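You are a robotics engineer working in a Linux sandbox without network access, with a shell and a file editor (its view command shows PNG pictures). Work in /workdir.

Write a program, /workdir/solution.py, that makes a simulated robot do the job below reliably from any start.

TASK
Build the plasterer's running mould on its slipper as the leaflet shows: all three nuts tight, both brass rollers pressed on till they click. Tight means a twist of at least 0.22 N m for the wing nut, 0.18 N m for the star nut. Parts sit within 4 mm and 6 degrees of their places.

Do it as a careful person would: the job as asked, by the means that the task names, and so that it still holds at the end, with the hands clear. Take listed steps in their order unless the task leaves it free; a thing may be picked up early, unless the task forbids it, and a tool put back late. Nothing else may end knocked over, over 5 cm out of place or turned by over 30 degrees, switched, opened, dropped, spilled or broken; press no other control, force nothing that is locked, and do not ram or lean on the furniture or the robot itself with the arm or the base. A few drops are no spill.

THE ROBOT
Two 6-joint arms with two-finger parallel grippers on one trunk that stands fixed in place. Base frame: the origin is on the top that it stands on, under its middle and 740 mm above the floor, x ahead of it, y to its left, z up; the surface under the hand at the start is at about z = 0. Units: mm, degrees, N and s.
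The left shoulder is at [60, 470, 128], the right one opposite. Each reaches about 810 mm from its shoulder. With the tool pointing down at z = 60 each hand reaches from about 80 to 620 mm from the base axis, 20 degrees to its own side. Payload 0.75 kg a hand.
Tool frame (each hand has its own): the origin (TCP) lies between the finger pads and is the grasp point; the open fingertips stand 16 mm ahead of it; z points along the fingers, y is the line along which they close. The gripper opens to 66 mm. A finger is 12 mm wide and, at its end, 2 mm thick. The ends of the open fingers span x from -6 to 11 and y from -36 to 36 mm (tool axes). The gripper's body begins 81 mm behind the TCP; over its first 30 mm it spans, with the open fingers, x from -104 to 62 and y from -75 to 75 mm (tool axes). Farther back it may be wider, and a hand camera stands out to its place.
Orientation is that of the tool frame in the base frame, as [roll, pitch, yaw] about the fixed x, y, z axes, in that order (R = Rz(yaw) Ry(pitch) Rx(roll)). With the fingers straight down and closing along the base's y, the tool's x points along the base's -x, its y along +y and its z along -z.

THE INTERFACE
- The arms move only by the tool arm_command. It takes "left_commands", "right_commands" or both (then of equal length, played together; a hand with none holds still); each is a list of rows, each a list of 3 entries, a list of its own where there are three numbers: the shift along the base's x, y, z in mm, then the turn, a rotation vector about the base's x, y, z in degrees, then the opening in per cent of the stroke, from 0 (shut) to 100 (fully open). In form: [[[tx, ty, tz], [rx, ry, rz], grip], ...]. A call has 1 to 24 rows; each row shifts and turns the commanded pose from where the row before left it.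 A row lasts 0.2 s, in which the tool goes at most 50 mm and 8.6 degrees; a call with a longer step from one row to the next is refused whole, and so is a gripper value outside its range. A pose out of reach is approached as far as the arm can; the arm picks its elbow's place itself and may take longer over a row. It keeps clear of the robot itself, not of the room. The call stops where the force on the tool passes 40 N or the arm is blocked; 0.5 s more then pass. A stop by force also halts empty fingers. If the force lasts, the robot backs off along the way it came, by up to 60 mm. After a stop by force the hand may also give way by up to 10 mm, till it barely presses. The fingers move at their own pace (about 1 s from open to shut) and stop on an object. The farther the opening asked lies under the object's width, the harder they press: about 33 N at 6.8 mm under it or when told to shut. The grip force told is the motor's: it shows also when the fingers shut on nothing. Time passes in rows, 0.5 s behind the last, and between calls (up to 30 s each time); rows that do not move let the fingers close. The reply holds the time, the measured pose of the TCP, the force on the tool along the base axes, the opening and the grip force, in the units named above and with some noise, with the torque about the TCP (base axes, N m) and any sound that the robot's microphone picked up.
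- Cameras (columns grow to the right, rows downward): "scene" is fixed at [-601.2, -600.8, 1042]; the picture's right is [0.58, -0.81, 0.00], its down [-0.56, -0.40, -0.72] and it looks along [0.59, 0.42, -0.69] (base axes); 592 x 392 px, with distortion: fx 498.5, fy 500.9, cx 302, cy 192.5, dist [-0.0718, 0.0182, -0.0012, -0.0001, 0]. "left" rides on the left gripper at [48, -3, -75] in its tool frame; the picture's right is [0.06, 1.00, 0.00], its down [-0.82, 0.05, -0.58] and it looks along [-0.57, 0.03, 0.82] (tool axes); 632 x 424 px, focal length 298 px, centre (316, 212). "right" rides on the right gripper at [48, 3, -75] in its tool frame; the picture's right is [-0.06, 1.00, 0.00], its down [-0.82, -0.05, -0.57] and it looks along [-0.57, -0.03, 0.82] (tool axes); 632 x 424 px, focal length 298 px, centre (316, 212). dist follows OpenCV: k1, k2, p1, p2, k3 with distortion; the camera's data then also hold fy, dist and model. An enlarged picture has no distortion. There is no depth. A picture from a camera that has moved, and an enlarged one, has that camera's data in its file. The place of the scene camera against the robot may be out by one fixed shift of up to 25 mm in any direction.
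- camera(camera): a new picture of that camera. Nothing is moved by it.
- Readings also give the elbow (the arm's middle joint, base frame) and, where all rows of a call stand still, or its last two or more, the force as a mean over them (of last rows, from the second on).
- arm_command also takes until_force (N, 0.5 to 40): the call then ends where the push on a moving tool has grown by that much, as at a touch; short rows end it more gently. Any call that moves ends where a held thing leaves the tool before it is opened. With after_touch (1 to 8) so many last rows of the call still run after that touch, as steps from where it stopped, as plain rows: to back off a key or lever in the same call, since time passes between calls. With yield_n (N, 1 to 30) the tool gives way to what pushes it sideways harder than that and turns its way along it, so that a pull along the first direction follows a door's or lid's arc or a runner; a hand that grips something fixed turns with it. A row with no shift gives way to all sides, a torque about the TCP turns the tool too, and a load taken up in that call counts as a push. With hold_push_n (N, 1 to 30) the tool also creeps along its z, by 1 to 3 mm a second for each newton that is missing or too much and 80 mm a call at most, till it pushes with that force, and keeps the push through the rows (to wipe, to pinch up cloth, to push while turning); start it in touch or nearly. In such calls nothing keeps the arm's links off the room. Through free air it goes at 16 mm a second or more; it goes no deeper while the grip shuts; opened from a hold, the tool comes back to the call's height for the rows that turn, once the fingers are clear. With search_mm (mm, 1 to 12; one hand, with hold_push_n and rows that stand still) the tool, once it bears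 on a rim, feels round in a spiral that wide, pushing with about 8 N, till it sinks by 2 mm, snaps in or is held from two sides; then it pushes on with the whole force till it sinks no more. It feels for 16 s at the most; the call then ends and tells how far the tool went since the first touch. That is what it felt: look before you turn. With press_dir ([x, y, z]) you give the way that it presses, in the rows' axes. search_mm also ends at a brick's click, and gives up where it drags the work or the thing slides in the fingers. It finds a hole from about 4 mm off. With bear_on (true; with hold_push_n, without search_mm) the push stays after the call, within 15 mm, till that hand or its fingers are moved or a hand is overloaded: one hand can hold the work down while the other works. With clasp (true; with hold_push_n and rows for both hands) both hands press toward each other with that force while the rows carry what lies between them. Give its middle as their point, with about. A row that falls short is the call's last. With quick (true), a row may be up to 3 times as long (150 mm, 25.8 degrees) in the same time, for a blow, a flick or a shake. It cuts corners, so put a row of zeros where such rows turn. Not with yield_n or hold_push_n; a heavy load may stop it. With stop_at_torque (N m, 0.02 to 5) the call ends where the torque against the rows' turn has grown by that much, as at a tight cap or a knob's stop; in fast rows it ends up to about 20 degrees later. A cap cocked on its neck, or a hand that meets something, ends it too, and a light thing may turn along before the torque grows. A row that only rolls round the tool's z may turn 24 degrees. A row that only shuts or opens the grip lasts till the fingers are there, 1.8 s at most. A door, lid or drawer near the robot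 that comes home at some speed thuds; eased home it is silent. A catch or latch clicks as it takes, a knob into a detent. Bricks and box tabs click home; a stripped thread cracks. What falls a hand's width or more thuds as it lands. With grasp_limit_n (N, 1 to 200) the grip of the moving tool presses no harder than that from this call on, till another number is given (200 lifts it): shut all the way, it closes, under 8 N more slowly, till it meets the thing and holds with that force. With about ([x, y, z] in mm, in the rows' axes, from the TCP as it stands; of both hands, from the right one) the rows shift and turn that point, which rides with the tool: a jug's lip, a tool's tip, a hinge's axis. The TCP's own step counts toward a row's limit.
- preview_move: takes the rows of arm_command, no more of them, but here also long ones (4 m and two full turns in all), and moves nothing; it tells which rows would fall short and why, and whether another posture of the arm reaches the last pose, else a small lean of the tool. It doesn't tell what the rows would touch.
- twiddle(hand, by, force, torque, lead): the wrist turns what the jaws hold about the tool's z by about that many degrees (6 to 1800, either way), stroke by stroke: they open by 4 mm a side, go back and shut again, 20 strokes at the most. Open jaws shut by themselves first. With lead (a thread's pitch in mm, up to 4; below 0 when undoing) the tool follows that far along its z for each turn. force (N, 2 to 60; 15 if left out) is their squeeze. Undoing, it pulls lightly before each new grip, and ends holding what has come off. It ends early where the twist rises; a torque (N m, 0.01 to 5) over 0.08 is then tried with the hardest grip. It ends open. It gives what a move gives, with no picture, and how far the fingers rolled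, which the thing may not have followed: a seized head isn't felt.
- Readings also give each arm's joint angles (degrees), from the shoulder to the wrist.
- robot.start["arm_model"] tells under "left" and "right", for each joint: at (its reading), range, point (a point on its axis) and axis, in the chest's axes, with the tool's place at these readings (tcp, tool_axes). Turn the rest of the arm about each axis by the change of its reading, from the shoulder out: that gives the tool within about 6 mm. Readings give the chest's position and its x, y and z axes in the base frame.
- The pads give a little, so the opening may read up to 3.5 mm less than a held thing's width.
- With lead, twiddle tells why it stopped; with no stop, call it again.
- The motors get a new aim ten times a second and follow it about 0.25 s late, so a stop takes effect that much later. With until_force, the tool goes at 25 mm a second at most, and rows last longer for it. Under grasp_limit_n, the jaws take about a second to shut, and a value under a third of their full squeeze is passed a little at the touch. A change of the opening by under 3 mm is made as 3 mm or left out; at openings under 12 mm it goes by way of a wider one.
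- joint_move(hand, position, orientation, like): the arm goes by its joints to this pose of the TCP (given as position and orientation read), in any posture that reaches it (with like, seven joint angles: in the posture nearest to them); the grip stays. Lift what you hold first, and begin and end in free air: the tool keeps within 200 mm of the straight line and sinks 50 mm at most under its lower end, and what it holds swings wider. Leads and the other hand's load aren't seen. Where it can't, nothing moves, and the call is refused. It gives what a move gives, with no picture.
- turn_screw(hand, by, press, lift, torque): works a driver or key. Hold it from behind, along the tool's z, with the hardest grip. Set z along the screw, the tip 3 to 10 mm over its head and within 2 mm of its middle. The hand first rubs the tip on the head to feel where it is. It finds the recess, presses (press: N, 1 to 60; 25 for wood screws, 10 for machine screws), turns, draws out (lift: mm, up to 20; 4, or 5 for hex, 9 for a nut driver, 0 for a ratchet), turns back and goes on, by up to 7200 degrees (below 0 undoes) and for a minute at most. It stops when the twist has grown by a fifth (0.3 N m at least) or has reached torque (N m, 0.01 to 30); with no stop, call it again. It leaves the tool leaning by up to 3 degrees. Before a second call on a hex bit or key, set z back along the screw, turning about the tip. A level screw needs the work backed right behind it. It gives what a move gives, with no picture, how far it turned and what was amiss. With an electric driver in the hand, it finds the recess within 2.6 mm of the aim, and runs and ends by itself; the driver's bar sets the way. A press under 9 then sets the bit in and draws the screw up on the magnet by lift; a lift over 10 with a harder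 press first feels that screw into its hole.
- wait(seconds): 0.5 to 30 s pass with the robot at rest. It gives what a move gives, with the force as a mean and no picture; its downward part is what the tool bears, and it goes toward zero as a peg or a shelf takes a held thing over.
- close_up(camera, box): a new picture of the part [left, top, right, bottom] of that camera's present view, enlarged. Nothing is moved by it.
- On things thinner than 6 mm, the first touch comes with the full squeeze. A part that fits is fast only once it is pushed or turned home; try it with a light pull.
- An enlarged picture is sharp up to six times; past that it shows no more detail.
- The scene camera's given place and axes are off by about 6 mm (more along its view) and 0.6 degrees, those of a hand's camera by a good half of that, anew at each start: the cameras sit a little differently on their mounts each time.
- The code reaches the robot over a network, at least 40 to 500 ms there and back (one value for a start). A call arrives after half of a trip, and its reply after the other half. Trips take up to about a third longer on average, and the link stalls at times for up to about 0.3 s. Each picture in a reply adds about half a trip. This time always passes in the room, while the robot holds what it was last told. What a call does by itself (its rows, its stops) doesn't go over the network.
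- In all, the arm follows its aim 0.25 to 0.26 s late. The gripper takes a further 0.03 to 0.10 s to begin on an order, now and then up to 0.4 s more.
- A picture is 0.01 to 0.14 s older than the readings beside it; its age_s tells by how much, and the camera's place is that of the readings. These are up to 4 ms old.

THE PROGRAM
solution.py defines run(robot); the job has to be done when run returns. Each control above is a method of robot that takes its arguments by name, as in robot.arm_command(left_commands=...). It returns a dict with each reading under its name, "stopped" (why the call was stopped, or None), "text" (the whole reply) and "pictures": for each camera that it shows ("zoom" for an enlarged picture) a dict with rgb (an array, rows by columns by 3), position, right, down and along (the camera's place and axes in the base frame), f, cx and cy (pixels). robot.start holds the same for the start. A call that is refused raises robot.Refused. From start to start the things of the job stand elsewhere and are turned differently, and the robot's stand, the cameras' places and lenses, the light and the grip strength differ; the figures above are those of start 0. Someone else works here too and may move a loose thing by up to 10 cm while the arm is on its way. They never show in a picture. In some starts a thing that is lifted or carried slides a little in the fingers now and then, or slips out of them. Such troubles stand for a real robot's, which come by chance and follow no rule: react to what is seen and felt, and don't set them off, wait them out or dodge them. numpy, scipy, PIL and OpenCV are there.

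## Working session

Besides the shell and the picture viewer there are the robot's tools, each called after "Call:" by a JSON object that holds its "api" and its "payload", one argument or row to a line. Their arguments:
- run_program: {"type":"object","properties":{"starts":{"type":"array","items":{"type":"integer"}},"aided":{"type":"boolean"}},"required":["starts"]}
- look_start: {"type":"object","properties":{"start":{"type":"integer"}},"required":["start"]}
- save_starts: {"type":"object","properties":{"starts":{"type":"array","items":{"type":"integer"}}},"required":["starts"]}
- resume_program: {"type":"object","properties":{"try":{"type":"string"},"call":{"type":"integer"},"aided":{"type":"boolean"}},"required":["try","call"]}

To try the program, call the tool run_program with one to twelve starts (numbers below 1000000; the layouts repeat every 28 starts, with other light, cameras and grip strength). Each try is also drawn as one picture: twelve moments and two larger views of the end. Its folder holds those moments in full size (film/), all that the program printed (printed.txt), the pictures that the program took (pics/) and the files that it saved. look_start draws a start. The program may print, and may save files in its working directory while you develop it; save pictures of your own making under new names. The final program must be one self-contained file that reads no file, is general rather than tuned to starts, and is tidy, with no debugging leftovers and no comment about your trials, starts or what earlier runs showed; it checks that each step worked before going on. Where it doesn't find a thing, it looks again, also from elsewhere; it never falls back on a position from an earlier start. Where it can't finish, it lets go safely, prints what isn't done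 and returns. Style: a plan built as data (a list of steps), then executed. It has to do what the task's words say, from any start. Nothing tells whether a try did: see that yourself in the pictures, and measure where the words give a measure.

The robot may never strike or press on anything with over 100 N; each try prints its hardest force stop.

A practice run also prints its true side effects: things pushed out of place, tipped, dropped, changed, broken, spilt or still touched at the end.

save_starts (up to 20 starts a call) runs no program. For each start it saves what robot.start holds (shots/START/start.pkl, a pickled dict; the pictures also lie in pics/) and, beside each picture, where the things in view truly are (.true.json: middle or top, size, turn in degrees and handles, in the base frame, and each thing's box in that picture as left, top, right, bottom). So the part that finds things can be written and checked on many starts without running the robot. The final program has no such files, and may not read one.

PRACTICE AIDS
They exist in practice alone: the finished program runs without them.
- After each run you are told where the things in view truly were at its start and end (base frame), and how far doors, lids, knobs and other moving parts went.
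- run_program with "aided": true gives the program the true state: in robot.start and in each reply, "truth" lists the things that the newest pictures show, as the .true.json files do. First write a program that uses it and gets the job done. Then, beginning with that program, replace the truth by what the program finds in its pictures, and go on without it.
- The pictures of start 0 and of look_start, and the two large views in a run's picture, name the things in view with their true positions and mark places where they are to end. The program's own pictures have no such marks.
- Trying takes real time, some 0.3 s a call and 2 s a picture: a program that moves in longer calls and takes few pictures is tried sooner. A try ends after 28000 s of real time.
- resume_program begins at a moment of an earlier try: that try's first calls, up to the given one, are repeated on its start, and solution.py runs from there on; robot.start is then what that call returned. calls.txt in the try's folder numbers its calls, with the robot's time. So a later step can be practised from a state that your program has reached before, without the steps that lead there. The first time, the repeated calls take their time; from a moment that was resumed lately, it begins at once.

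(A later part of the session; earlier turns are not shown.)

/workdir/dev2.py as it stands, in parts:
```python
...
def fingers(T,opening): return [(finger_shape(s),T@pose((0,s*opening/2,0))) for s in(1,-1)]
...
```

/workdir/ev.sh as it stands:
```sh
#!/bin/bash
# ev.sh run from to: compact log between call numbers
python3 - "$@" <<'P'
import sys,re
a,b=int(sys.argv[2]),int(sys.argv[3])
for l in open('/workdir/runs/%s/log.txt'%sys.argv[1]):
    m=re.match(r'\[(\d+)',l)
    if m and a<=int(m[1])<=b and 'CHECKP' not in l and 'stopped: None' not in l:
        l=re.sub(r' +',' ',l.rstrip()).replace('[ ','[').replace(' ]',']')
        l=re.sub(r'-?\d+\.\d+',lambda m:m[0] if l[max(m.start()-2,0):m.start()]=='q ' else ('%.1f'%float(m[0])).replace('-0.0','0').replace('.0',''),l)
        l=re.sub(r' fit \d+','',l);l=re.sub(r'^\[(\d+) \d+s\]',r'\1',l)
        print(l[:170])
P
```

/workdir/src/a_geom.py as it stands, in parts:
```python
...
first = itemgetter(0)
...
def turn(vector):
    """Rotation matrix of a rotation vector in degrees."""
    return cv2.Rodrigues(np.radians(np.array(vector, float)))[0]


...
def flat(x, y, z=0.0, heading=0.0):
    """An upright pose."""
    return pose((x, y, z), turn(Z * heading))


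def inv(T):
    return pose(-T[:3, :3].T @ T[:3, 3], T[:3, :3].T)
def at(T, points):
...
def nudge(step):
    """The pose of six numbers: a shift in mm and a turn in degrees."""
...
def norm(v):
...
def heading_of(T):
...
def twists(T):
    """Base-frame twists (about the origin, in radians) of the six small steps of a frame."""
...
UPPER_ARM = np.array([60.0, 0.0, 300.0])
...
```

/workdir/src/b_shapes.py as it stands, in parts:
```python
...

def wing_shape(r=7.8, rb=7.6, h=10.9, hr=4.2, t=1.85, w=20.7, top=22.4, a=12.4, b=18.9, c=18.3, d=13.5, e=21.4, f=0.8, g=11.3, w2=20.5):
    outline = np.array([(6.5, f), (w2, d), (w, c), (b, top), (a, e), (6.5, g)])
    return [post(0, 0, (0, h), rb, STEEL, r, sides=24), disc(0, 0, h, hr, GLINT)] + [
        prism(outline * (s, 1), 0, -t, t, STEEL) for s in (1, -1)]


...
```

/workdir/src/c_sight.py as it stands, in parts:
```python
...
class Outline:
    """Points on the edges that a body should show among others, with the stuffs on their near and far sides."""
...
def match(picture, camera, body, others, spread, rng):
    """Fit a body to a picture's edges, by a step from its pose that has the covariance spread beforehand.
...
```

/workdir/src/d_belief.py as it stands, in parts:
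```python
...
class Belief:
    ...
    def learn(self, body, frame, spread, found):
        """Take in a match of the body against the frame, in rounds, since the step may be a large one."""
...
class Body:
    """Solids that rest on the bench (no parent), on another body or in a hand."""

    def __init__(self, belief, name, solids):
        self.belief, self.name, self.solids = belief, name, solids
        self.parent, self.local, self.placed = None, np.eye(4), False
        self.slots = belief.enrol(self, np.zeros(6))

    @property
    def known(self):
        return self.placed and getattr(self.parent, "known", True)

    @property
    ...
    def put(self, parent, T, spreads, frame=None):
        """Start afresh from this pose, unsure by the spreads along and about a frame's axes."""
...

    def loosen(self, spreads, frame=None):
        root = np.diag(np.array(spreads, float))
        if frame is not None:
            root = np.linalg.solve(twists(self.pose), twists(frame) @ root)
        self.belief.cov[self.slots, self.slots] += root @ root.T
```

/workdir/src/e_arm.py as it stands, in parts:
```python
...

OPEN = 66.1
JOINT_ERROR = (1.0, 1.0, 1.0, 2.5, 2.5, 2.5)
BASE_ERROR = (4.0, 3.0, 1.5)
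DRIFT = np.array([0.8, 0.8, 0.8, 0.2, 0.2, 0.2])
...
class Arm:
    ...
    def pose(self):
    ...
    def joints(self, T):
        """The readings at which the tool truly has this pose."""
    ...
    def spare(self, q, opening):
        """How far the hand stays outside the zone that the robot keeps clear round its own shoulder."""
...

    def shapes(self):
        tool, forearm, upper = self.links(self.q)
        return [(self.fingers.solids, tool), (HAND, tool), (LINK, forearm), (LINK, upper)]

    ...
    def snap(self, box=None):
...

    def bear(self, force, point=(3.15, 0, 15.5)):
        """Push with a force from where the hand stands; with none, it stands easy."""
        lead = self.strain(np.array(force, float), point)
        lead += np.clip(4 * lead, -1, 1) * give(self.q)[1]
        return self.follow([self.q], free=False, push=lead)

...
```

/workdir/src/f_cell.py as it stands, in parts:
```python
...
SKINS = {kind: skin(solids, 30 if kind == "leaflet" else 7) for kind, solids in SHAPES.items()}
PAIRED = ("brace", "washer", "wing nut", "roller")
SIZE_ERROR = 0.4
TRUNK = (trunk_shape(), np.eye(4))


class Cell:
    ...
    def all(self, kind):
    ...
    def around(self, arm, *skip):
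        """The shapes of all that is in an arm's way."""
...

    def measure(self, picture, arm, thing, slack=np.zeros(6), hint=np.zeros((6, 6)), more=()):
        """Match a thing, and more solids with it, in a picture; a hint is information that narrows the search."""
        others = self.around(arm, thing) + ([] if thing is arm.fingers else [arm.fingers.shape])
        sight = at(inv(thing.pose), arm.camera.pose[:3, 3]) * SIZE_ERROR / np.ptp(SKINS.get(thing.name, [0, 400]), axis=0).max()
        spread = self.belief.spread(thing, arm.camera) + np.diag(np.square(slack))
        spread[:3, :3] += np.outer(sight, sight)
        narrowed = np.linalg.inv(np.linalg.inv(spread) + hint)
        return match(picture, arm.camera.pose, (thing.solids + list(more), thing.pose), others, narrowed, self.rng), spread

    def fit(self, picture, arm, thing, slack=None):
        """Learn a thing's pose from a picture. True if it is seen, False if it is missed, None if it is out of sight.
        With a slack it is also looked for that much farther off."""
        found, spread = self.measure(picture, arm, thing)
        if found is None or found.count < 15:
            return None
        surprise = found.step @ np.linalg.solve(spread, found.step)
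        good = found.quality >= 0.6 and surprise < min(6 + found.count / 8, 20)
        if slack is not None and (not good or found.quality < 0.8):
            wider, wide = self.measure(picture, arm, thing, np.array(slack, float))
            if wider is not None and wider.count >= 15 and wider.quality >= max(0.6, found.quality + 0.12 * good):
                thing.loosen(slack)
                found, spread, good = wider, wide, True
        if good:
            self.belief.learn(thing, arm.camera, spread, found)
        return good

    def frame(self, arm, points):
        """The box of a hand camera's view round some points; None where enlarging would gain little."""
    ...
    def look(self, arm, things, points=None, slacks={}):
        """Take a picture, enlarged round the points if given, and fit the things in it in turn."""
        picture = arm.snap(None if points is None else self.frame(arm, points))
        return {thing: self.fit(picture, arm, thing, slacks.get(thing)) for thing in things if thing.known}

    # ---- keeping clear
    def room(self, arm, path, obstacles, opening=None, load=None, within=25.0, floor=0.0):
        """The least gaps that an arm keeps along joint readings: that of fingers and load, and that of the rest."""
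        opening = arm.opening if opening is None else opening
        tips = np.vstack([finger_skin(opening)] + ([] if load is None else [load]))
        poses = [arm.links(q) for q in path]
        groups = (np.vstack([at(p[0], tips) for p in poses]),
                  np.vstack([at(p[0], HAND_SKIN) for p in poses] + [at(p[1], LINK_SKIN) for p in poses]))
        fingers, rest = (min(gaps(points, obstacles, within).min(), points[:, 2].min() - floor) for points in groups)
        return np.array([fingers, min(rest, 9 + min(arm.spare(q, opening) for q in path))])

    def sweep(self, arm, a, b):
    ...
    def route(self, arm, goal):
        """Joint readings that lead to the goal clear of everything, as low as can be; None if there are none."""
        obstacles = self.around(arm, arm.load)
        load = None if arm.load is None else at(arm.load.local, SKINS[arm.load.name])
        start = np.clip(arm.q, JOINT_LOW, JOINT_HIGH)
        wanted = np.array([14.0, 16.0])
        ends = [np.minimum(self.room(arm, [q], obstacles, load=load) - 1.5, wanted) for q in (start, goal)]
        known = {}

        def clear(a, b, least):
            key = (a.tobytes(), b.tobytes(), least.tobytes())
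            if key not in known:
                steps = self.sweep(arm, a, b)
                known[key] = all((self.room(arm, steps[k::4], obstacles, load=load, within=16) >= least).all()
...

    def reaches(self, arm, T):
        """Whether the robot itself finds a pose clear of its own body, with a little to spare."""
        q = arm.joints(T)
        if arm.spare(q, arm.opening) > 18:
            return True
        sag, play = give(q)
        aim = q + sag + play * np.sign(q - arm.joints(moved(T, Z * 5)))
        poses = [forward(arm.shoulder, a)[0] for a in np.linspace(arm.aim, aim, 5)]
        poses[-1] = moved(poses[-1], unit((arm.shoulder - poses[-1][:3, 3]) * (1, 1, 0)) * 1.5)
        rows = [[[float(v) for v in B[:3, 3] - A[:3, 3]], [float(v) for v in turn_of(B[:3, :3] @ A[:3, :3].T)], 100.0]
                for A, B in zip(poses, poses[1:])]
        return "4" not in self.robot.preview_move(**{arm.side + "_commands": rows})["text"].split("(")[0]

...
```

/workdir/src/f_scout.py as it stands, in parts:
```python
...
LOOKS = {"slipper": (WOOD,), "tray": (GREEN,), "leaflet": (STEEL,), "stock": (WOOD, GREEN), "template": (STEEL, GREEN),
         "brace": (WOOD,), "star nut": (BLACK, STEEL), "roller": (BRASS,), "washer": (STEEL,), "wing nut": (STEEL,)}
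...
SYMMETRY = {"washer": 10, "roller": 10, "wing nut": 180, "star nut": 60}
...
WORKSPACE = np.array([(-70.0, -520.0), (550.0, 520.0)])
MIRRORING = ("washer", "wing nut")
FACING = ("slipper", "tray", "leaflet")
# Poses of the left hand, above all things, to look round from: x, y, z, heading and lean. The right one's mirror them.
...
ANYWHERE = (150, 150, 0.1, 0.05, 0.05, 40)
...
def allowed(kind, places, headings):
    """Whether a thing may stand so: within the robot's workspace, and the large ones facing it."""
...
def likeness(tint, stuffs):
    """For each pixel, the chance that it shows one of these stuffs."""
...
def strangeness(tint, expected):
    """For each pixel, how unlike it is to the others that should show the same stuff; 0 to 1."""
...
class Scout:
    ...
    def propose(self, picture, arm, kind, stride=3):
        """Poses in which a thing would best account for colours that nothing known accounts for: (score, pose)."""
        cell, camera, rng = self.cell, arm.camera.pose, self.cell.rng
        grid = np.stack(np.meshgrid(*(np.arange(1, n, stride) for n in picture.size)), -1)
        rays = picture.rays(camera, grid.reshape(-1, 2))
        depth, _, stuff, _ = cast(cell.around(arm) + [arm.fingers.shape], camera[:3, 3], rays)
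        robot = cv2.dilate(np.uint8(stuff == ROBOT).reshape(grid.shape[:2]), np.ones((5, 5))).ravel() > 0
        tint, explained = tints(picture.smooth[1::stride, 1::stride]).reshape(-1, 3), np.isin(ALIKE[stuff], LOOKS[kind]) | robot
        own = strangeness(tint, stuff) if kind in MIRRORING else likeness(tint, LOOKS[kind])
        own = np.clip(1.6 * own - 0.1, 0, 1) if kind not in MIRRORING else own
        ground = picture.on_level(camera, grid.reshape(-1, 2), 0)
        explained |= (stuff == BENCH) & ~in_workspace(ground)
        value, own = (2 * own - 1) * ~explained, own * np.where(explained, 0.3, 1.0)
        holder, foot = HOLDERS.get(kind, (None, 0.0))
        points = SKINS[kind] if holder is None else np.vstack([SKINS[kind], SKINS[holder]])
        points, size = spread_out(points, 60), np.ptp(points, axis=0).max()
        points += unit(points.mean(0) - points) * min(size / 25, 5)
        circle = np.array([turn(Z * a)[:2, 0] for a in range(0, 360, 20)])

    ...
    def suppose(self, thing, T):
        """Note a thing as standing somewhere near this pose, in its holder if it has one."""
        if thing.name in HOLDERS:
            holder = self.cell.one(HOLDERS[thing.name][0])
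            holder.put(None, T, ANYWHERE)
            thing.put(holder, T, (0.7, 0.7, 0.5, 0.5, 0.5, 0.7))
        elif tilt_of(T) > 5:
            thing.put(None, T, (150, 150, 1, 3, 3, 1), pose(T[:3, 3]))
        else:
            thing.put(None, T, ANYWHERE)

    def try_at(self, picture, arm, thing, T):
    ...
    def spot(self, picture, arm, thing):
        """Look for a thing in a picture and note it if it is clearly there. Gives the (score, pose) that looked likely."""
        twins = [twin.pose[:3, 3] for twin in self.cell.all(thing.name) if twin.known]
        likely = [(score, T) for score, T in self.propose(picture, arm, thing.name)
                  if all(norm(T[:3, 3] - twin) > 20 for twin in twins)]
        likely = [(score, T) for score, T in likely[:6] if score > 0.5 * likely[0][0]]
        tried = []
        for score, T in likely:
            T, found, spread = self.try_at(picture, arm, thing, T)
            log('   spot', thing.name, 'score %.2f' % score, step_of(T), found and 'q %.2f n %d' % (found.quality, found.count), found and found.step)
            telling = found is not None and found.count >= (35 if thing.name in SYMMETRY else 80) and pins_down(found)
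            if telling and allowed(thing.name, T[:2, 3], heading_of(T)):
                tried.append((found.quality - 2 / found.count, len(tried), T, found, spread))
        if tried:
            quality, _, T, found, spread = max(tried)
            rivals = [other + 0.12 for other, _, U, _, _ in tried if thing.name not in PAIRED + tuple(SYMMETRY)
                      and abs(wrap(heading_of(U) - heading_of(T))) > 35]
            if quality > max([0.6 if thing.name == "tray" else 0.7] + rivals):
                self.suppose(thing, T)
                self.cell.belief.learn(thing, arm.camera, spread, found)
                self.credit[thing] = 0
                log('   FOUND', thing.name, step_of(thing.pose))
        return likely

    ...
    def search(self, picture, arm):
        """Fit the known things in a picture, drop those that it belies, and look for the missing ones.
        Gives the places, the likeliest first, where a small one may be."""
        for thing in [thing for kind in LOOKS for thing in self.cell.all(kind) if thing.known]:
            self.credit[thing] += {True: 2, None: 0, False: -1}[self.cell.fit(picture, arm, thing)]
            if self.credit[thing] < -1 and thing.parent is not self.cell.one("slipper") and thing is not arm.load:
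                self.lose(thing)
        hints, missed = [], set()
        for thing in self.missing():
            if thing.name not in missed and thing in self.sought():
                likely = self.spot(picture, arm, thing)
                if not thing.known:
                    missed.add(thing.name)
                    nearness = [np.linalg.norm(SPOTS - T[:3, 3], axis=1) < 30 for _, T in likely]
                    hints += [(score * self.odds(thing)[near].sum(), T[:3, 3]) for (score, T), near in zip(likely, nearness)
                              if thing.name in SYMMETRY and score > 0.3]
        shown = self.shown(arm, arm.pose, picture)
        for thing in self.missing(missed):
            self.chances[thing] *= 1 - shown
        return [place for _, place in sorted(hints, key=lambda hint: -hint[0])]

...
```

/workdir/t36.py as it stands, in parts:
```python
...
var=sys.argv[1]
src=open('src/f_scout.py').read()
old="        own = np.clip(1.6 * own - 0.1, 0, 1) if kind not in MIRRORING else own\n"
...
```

```bash
cd /workdir && ./ev.sh 031_start59 976 1000 | cut -c1-140; echo; ./ev.sh 031_start60 92 121 | grep -v spot | cut -c1-140; echo; ./ev.sh 031_start60 405 430 | cut -c1-140 | head -40
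```

```text
976 force 16 [-50.8 116.2 40.5] True
978 left slipper q 0.93 n 158 step [0.3 -0.3 0.2 0 0 0] sd [0.6 0.6 0.7 0.2 0.1 0.1]
978 left roller q 0.91 n 87 step [0.3 -0.1 -3.2 0 0.1 0] sd [0.5 0.6 3.8 0.2 0.3 0.5]
979 left roller q 0.97 n 202 step [0.1 -0.2 -0.5 0 0 0] sd [0.3 0.6 2.7 0.2 0.2 0.5]
979 pressed [-50.1 115.2 23.2 0 0 120]
979 STEP 17 fit roller right real 3086
979 shift left roller [240.9 -12.4 146.4] cost 4 [0.7 3.8 19.6 113.7 -135.5 4] 37.2
983 left roller q 0.97 n 142 step [-0.1 1.5 0 0.1 0 -6.5] sd [0.9 1.2 2.2 0.2 0.2 10.6]
984 left roller q 0.98 n 240 step [0.1 0.1 0 0 0 -1] sd [0.2 0.7 2.1 0.2 0.2 2.9]
984 TROUBLE there is too little room at the roller
986 shift left roller [240.7 -12.4 146.4] cost 3.7 [0. 3.9 19.6 125.2 -125.2 4.4] 37.3
990 left roller q 1.00 n 144 step [0.3 0.4 -0.1 0 0 -0.1] sd [0.6 0.9 2.2 0.2 0.2 1.6]
991 left roller q 0.97 n 236 step [0.1 0. 0 0 0 -0.3] sd [0.2 0.7 2.1 0.2 0.2 1.4]
994 left roller q 0.90 n 237 step [0.2 -0.1 0.1 0 0 -0.2] sd [0.3 0.7 1.8 0.2 0.2 1.2]
996 off [-2.3 1.2 -1.1 -0.2 -0.5 0.1] False
999 left roller q 1.00 n 97 step [0.1 -1.2 -0.3 -0.2 0.2 -0.2] sd [0.7 1.4 2 3. 1.5 2.]
1000 left roller q 1.00 n 171 step [0.1 -0.1 0.2 0.1 -0.1 -0.2] sd [0.2 0.8 1.9 2.6 0.8 1.6]
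1000 in hand roller True 22.4 [1.2 0.2 0.7 0.1 0.5 -0.4]

92 left slipper q 0.93 n 203 step [0 0.8 -0.5 0.1 0. 0.] sd [1.8 1.6 1.4 0.2 0.2 0.2]
92 left stock q 0.96 n 106 step [-0.2 -0.1 -0.5 0. 0. 0] sd [0.5 0.4 1.3 0.1 0.2 0.1]
92 left template q 0.97 n 197 step [0.2 -0.1 -0.8 0 0 -0.1] sd [0.6 0.5 1.4 0.1 0.2 0.1]
92 left brace q 0.79 n 107 step [-0.1 -0.8 -0.9 0 -0. 0] sd [0.5 1.8 1.6 0.1 0.1 0.1]
92 left roller q 0.78 n 40 step [-0.2 0.2 0.8 -0. 0 -0.1] sd [3.2 0.5 7 0.1 0.1 1.3]
92 left roller q 0.59 n 32 step [0.7 -0.1 -2.1 -0. 0 0] sd [2.1 0.4 6.9 0.1 0.1 1]
93 left slipper q 0.85 n 162 step [0 -0.2 -0.2 0. 0 0] sd [0.2 0.4 0.7 0.1 0.1 0.1]
93 left stock q 0.98 n 1577 step [0 0.1 -0.1 0 0 0] sd [0.2 0.2 1.1 0.1 0.1 0.1]
93 left roller q 0.72 n 95 step [1.4 -0.1 -4.1 -0. 0 0] sd [2.1 0.4 6.9 0.1 0.1 1]
96 left slipper q 0.94 n 91 step [0 -1.7 0.6 -0.2 0. 0] sd [1.3 1.2 1.1 0.2 0.2 0.2]
96 left stock q 0.85 n 197 step [0.9 0.4 2.2 -0.2 -0.1 0] sd [0.6 0.4 1.2 0.1 0.1 0.1]
96 left template q 0.93 n 77 step [0.5 0.4 1.5 0.2 0 -0.1] sd [0.6 0.7 1.2 0.1 0.2 0.1]
96 left roller q 0.83 n 36 step [3.2 -1.9 -5.4 0 0 0.1] sd [4.1 2. 6.4 0.1 0.1 1.3]
96 left roller q 0.68 n 41 step [-0.6 0.2 1.5 0 0 0.1] sd [2.9 2 6.4 0.1 0.1 1.]
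97 left slipper q 0.73 n 172 step [0.3 1.2 0.3 0 0 0] sd [0.3 0.3 0.8 0.1 0.1 0.1]
97 left stock q 0.95 n 102 step [-0.3 0.7 -0.9 -0.1 0 -0.] sd [0.3 0.3 1 0.1 0.1 0.1]
97 left roller q 0.96 n 123 step [0.5 -0.8 -1.4 0 0. 0.2] sd [2.9 2. 6.4 0.1 0.1 1.]
97 STEP 1 centre slipper left real 525
97 centre [208. -4. 0. 0. 0. 0.] 0
101 left slipper q 0.97 n 236 step [0.7 2.1 -1.3 0.1 -0.1 0.1] sd [1.2 1 1 0.2 0.2 0.2]
105 left slipper q 0.95 n 237 step [0.2 0.8 -0.5 -0.1 0 0] sd [0.4 0.5 0.5 0.2 0.2 0.1]
108 off [-0.7 0.9 -1.4 -0.1 0.2 -0.] False
112 left slipper q 0.99 n 235 step [-0.3 1.3 1 0.2 0.1 0] sd [1.2 2.3 1.7 3 1.6 4.5]
115 left slipper q 0.99 n 234 step [0 0 -0.1 0.1 -0.1 0] sd [1 1 0.4 0.3 0.5 4.]
119 left slipper q 0.96 n 241 step [-0.5 1 0.2 0. 0 0.5] sd [3.6 3.1 0.7 0.2 0.2 2]
119 slipper [198.2 -6.2 0. -0. 0. -0.6]
119 TROUBLE the slipper isn't in the middle
121 centre [208. -4. 0. 0. 0. 0.] 0

405 right washer q 0.98 n 174 step [-0.1 0.2 0.6 0 0 0.1] sd [0.2 0.2 2.6 0.5 0.5 1.4]
405 seated washer [-0.3 0.2 0.3 0 -0.1 0.1]
405 STEP 7 fit washer left real 1160
407 preview right hand would fall short: row 4 (row 4: the arm would mee
408 preview right hand would fall short: row 4 (row 4: the arm would mee
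410 drag [22.9 -340.4 10.5] [27.9 -335.4 10.5] [40.4 -313.8 10.5] 12 3.6
414 right tray q 0.94 n 152 step [0.5 0.8 0.1 0.1 0 -0.] sd [0.9 0.9 0.9 0.2 0.2 0.2]
415 TROUBLE the washer isn't where it was
415 LOST washer [20.1 -340.4 14.4 -1.4 34.3 -1]
421 right slipper q 0.67 n 202 step [0.5 0 -0.5 0 -0.1 0.1] sd [1.7 1.6 1.3 0.2 0.2 0.3]
421 right tray q 0.73 n 172 step [-0.7 0.2 0 -0. 0.1 -0.1] sd [1 0.8 1.4 0.1 0.2 0.2]
421 right leaflet q 1.00 n 60 step [-0.3 -0.1 -0.4 0 0 -0.1] sd [0.5 0.7 1. 0.1 0.1 0.1]
421 right stock q 0.84 n 93 step [0.2 -0.2 0.3 0 0.1 0] sd [0.3 0.8 1.1 0.2 0.1 0.2]
421 right template q 1.00 n 33 step [0 0.1 0.6 0.1 0 0.] sd [0.7 1.6 1.4 0.1 0.1 0.1]
421 right brace q 0.91 n 38 step [0.2 -0.4 0.6 -0. 0.1 0] sd [0.3 0.8 1.4 0.2 0.2 0.2]
421 right roller q 0.97 n 29 step [1.5 -2.7 -2 0 0 0] sd [3.8 8.2 6.7 0.1 0.1 1.3]
421 right roller q 0.93 n 28 step [1.3 -4.8 -3.8 -0. 0. 0] sd [1.9 8.2 6.7 0.1 0.1 1]
421 right wing nut q 0.90 n 47 step [0 -0.1 0.3 0. 0 0] sd [1.6 0.9 3.8 0.1 0.1 0.2]
421 right wing nut q 0.92 n 35 step [0 0.1 0 -0. -0. -0.] sd [1.8 0.5 3.8 0.1 0.1 0.1]
421 spot star nut score 0.6 [-35.7 -270.9 0. 0. 0. 171.2] q 0.00 n 44 [0.2 -0.3 0 0. 0. -0.9]
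421 spot star nut score 0.5 [-41.3 -307.4 0. 0. 0. -22.9] q 0.07 n 45 [12.8 8.1 1 -0. 0. -11.3]
421 spot star nut score 0.5 [105.3 -145.2 0. 0. 0. -85.5] q 0.07 n 41 [9.6 1.3 1 -0. 0. -1]
421 spot star nut score 0.5 [-35.8 -300.7 0. 0. 0. -24.1] q 0.04 n 47 [7.5 5.2 0.7 -0. 0. 10.5]
421 spot star nut score 0.5 [-31.5 -382.2 0. 0. 0. 111] q 0.18 n 44 [-10.6 3.2 1.1 0. -0. 7.8]
421 spot star nut score 0.5 [-22.9 -270.1 8. 0. 0. 170.2] q 0.00 n 48 [-0.1 0.2 0. -0. -0. 0.2]
421 spot washer score 0.6 [20.6 -340.2 14.1 1.8 33 0.] q 0.88 n 25 [-0.4 -0.2 -2 0.9 0.1 0.5]
422 right tray q 0.96 n 193 step [-0.6 0 -0.8 0 -0. 0] sd [0.6 0.2 1.1 0.1 0.1 0.1]
422 right wing nut q 0.86 n 141 step [-0.5 -0.3 1.3 -0. 0 0] sd [1.6 0.9 3.8 0.1 0.1 0.1]
422 right wing nut q 0.83 n 123 step [-0.5 0.1 1.2 0. 0 -0.] sd [1.8 0.5 3.8 0.1 0.1 0.1]
422 spot star nut score 0.5 [-33.8 -270.1 0. 0. 0. 172.2] q 0.00 n 125 [0.1 -0.5 0 0. 0. -0.5]
422 spot star nut score 0.4 [-43.7 -307 0. -0. -0. -105] q 0.00 n 144 [1.1 -1.9 0.3 0. 0. -0.9]
422 spot star nut score 0.4 [-24.1 -268.9 8. -0. -0. -171.2] q 0.00 n 134 [0.2 -0.5 0 0. 0. 0.3]
422 spot star nut score 0.4 [-26 -381.4 0. -0. -0. -130.2] q 0.06 n 63 [4.1 -8.4 0.6 0. -0. 1.7]
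422 spot star nut score 0.3 [-37.5 -300 0. 0. 0. 40.9] q 0.03 n 130 [8.8 -5.4 0.9 0. 0. 13.3]
422 spot washer score 0.7 [20.1 -340.2 14.3 1.8 34.1 0.] q 0.94 n 67 [-0.1 0.8 4.3 2.1 0.3 1.2]
422 FOUND washer [20.4 -340.1 14.4 4.3 34.4 0.6]
423 right tray q 0.94 n 191 step [-0.4 -0.1 -0.7 0 0 0] sd [0.6 0.2 1.1 0.1 0.1 0.1]
423 right washer q 0.94 n 57 step [-0.2 1.4 6 1.1 0.2 0.6] sd [0.4 1.8 8.1 1.8 2.1 1.5]
423 right wing nut q 0.87 n 118 step [-0.1 0 0.1 -0. 0 0] sd [1.6 0.9 3.8 0.1 0.1 0.1]
423 right wing nut q 0.83 n 104 step [-0.3 0.1 0.8 -0. 0 0.] sd [1.8 0.5 3.8 0.1 0.1 0.1]
```

```bash
cd /workdir && for r in 56 57 58 59 60 61 63; do echo == $r; grep -E "stroke|tight |STEP (9|11|14) " runs/031_start$r/log.txt | sed -E 's/ +/ /g' | python3 -c "
import sys,re
o=''
for l in sys.stdin:
    if 'STEP' in l: o+='\n'+l.split()[3]+':'
    elif 'stroke' in l:
        v=re.search(r'S \[(.*)\]',l)[1].split();n=int(l.split()[3])
        cur=[float(x) for x in v]
        if n==0 or max(abs(a-b) for a,b in zip(cur,last))>1.2: o+=' %d(%.0f,%.0f,%.1f)'%(n,*cur);last=cur
    else: o+=' n=%d tw %s'%(n,re.search(r'nut ([-\d.]+)',l)[1])
print(o.strip())"; done
```

```text
== 56
9: 0(201,-4,-1.2) 5(200,-3,-1.8) 11(201,-1,-2.2) n=12 tw 0.5
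11: 0(199,-1,-1.7) 2(198,-1,-1.7) 5(196,-2,-0.9) 8(195,-2,-0.8) 10(193,-3,-0.0) n=13 tw 0.55
14: 0(192,-3,0.5) n=7 tw 0.44
== 57
9: 0(207,-3,-4.3) 2(206,-2,-4.8) 6(204,-2,-5.5) 9(203,-2,-6.0) 11(202,-2,-6.5) n=12 tw 0.5
11: 0(200,-1,-6.9) 5(199,-2,-6.4) 12(197,-2,-5.9) n=13 tw 0.5
14: 0(196,-2,-6.0) n=7 tw 0.41
== 58
9: 0(208,-3,-2.9) 4(207,-2,-3.2) 11(205,-1,-4.3) n=12 tw 0.57
11: 0(204,-1,-4.3) 10(203,-2,-3.6) n=13 tw 0.52
14: 0(201,-2,-3.8) n=7 tw 0.45
== 59
9: 0(212,-12,-0.8) 6(211,-11,-1.8) 9(209,-11,-2.5) n=12 tw 0.53
11: 0(206,-10,-3.4) 2(204,-10,-3.1) 4(203,-10,-2.8) 7(201,-10,-2.6) 10(200,-10,-1.7) n=12 tw 0.51
14: 0(199,-10,-1.0) n=8 tw 0.4
== 60
9: 0(203,-5,-5.2) 4(202,-4,-5.5) 8(200,-3,-5.9) 10(199,-4,-5.5) n=12 tw 0.53
11: 0(199,-2,-6.3) 4(199,-3,-4.9) 12(198,-3,-4.8) n=12 tw 0.52
14: 0(195,-3,-5.1) n=7 tw 0.48
== 61
9: 0(206,-1,-3.2) 6(205,0,-3.5) 8(204,0,-3.9) n=13 tw 0.53
11: 0(201,1,-5.2) 2(199,1,-4.6) 4(198,1,-4.1) 8(195,1,-5.0) 11(195,0,-3.5) n=12 tw 0.54
14: 0(195,1,-3.2) 6(195,-0,-3.3) n=7 tw 0.4
== 63
9: 0(204,-2,-5.0) 4(204,-1,-5.0) 8(202,-1,-5.4) 11(201,-0,-6.1) n=12 tw 0.59
11: 0(200,-0,-6.4) n=13 tw 0.55
14: 0(198,-1,-5.9) n=7 tw 0.42
```

```bash
cd /workdir && cp -r src old/src_032 && cat > ed1.py <<'P'
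import re
def sub(f,old,new,n=1):
    p='/workdir/src/'+f;s=open(p).read()
    assert s.count(old)==n,(f,s.count(old),old[:70])
    open(p,'w').write(s.replace(old,new))
P
cat > ed2.py <<'P'
from ed1 import sub
sub('b_shapes.py','''def wing_shape(r=7.8, rb=7.6, h=10.9, hr=4.2, t=1.85, w=20.7, top=22.4, a=12.4, b=18.9, c=18.3, d=13.5, e=21.4, f=0.8, g=11.3, w2=20.5):
    outline = np.array([(6.5, f), (w2, d), (w, c), (b, top), (a, e), (6.5, g)])''',
'''def wing_shape(r=7.94, rb=7.74, h=11.1, hr=4.3, t=1.9, w=21.07, top=22.8, a=12.6, b=19.24, c=18.63, d=13.74, e=21.8, f=0.8, g=11.5, w2=20.87):
    outline = np.array([(6.6, f), (w2, d), (w, c), (b, top), (a, e), (6.6, g)])''')
# ---- belief
sub('d_belief.py','''    """Solids that rest on the bench (no parent), on another body or in a hand."""

''','''    """Solids that rest on the bench (no parent), on another body or in a hand."""
    looks = 0

''')
sub('d_belief.py','''    def loosen(self, spreads, frame=None):
        root = np.diag(np.array(spreads, float))
        if frame is not None:
            root = np.linalg.solve(twists(self.pose), twists(frame) @ root)
        self.belief.cov[self.slots, self.slots] += root @ root.T
''','''    def doubt(self, spreads, frame=None):
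        """The covariance, in its own axes, of spreads along and about a frame's axes."""
        root = np.diag(np.array(spreads, float))
        if frame is not None:
            root = np.linalg.solve(twists(self.pose), twists(frame) @ root)
        return root @ root.T

    def loosen(self, spreads, frame=None):
        self.belief.cov[self.slots, self.slots] += self.doubt(spreads, frame)
        self.looks = 0
''')
# ---- arm
sub('e_arm.py','''OPEN = 66.1
''','''OPEN = 66.1
PADS, FINGERTIPS = np.array([3.15, 0.0, 10.5]), np.array([3.15, 0.0, 15.5])
''')
sub('e_arm.py','''    def shapes(self):
''','''    def pivot(self):
        """An upright frame between the pads, with its y the way they close."""
        return flat(*at(self.pose, PADS), heading_of(self.pose))

    def shapes(self):
''')
sub('e_arm.py','point=(3.15, 0, 15.5)):','point=FINGERTIPS):')
# ---- cell
sub('f_cell.py','''SIZE_ERROR = 0.4
''','''SIZE_ERROR = 0.4
EXTENTS = {kind: np.median(np.ptp(points, axis=0)) for kind, points in SKINS.items()}
BOUNDS_AHEAD, BOUNDS_ASIDE, ELBOW_ASIDE = 616.0, 646.0, 621.0
''')
sub('f_cell.py','''    def measure(self, picture, arm, thing, slack=np.zeros(6), hint=np.zeros((6, 6)), more=()):
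        """Match a thing, and more solids with it, in a picture; a hint is information that narrows the search."""
        others = self.around(arm, thing) + ([] if thing is arm.fingers else [arm.fingers.shape])
        sight = at(inv(thing.pose), arm.camera.pose[:3, 3]) * SIZE_ERROR / np.ptp(SKINS.get(thing.name, [0, 400]), axis=0).max()
        spread = self.belief.spread(thing, arm.camera) + np.diag(np.square(slack))
        spread[:3, :3] += np.outer(sight, sight)
        narrowed = np.linalg.inv(np.linalg.inv(spread) + hint)
        return match(picture, arm.camera.pose, (thing.solids + list(more), thing.pose), others, narrowed, self.rng), spread
''','''    def backdrop(self, arm, thing):
        """All else that an arm's camera sees besides a thing."""
        return self.around(arm, thing) + ([] if thing is arm.fingers else [arm.fingers.shape])

    def measure(self, picture, arm, thing, slack=0.0, hint=0.0, more=()):
        """Match a thing, and more solids with it, in a picture.
        A slack is covariance that widens the search, a hint is information that narrows it."""
        sight = at(inv(thing.pose), arm.camera.pose[:3, 3]) * SIZE_ERROR / EXTENTS.get(thing.name, 400)
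        spread = self.belief.spread(thing, arm.camera) + slack
        spread[:3, :3] += np.outer(sight, sight)
        narrowed = np.linalg.inv(np.linalg.inv(spread) + hint)
        body = thing.solids + list(more), thing.pose
        return match(picture, arm.camera.pose, body, self.backdrop(arm, thing), narrowed, self.rng), spread
''')
sub('f_cell.py','''        With a slack it is also looked for that much farther off."""
''','''        With a slack it is also looked for that much farther off. A load shows the same each time, so it is learnt only twice."""
''')
sub('f_cell.py','''            wider, wide = self.measure(picture, arm, thing, np.array(slack, float))
            if wider is not None and wider.count >= 15 and wider.quality >= max(0.6, found.quality + 0.12 * good):
                thing.loosen(slack)
                found, spread, good = wider, wide, True
        if good:
            self.belief.learn(thing, arm.camera, spread, found)
        return good
''','''            frame = arm.pivot() if thing is arm.load else None
            wider, wide = self.measure(picture, arm, thing, thing.doubt(slack, frame))
            if (wider is not None and wider.count >= 15 and wider.quality >= 0.6
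                    and wider.quality * wider.count > (1.15 if good else 0.9) * found.quality * found.count):
                thing.loosen(slack, frame)
                found, spread, good = wider, wide, True
        if good and (thing is not arm.load or thing.looks < 2):
            self.belief.learn(thing, arm.camera, spread, found)
            thing.looks += 1
        return good
''')
sub('f_cell.py','''        """Take a picture, enlarged round the points if given, and fit the things in it in turn."""
        picture = arm.snap(None if points is None else self.frame(arm, points))
        return {thing: self.fit(picture, arm, thing, slacks.get(thing)) for thing in things if thing.known}
''','''        """Take a picture, enlarged round the points if given, and fit the things in it: the sure and plain ones first."""
        picture = arm.snap(None if points is None else self.frame(arm, points))

        def rank(thing):
            return thing in slacks, -len(Outline(picture, arm.camera.pose, thing.shape, self.backdrop(arm, thing), 12).points)

        things = sorted((thing for thing in things if thing.known), key=rank)
        return {thing: self.fit(picture, arm, thing, slacks.get(thing)) for thing in things}
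''')
sub('f_cell.py','''        """The least gaps that an arm keeps along joint readings: that of fingers and load, and that of the rest."""''',
'''        """The least gaps that an arm keeps along joint readings: of fingers and load, of the rest, and to its shoulder."""''')
sub('f_cell.py','''        return np.array([fingers, min(rest, 9 + min(arm.spare(q, opening) for q in path))])
''','''        swing, lift = np.radians(np.array(path)[:, :2].T)
        elbow = arm.shoulder[1] + UPPER_ARM[2] * np.sin(lift) * np.sin(swing)
        walls = min(BOUNDS_AHEAD - groups[1][:, 0].max(), BOUNDS_ASIDE - np.abs(groups[1][:, 1]).max(), ELBOW_ASIDE - np.abs(elbow).max())
        return np.array([fingers, min(rest, walls), 9 + min(arm.spare(q, opening) for q in path)])
''')
sub('f_cell.py','wanted = np.array([14.0, 16.0])','wanted = np.array([14.0, 16.0, 20.0])')
sub('f_cell.py','''    def reaches(self, arm, T):
        """Whether the robot itself finds a pose clear of its own body, with a little to spare."""
        q = arm.joints(T)
        if arm.spare(q, arm.opening) > 18:
            return True
''','''    def reaches(self, arm, T, margin=1.5):
        """Whether the robot itself finds a pose clear of its own body, with a margin to spare."""
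        q = arm.joints(T)
        if arm.spare(q, arm.opening) > 16.5 + margin:
            return True
''')
sub('f_cell.py','* (1, 1, 0)) * 1.5)','* (1, 1, 0)) * margin)')
# ---- scout
sub('f_scout.py','''        own = strangeness(tint, stuff) if kind in MIRRORING else likeness(tint, LOOKS[kind])
        own = np.clip(1.6 * own - 0.1, 0, 1) if kind not in MIRRORING else own
''','''        own = 0 if kind in MIRRORING else np.clip(1.6 * likeness(tint, LOOKS[kind]) - 0.1, 0, 1)
        own = np.minimum(own + GLOSS.get(kind, 0) * strangeness(tint, stuff), 1)
''')
sub('f_scout.py','''MIRRORING = ("washer", "wing nut")
''','''MIRRORING, ROUND = ("washer", "wing nut"), ("washer", "roller")
GLOSS = {"washer": 1.0, "wing nut": 1.0, "roller": 0.55}
''')
sub('f_scout.py','''            thing.put(None, T, ANYWHERE)
''','''            thing.put(None, T, ANYWHERE[:5] + (0.5,) if thing.name in ROUND else ANYWHERE)
''')
sub('f_scout.py','''            if telling and allowed(thing.name, T[:2, 3], heading_of(T)):
''','''            if telling and apart(T @ nudge(found.step)) and allowed(thing.name, T[:2, 3], heading_of(T)):
''')
sub('f_scout.py','''        twins = [twin.pose[:3, 3] for twin in self.cell.all(thing.name) if twin.known]
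        likely = [(score, T) for score, T in self.propose(picture, arm, thing.name)
                  if all(norm(T[:3, 3] - twin) > 20 for twin in twins)]
''','''        def apart(T):
            return all(norm((T - twin.pose)[:3, 3]) > 16 for twin in self.cell.all(thing.name) if twin.known)

        likely = [(score, T) for score, T in self.propose(picture, arm, thing.name) if apart(T)]
''')
sub('f_scout.py','if thing.name in SYMMETRY and score > 0.3]','if thing.name in SYMMETRY and score > (0.15 if thing.name == "roller" else 0.3)]')
P
python3 ed2.py && echo ok
```

```text
ok
```

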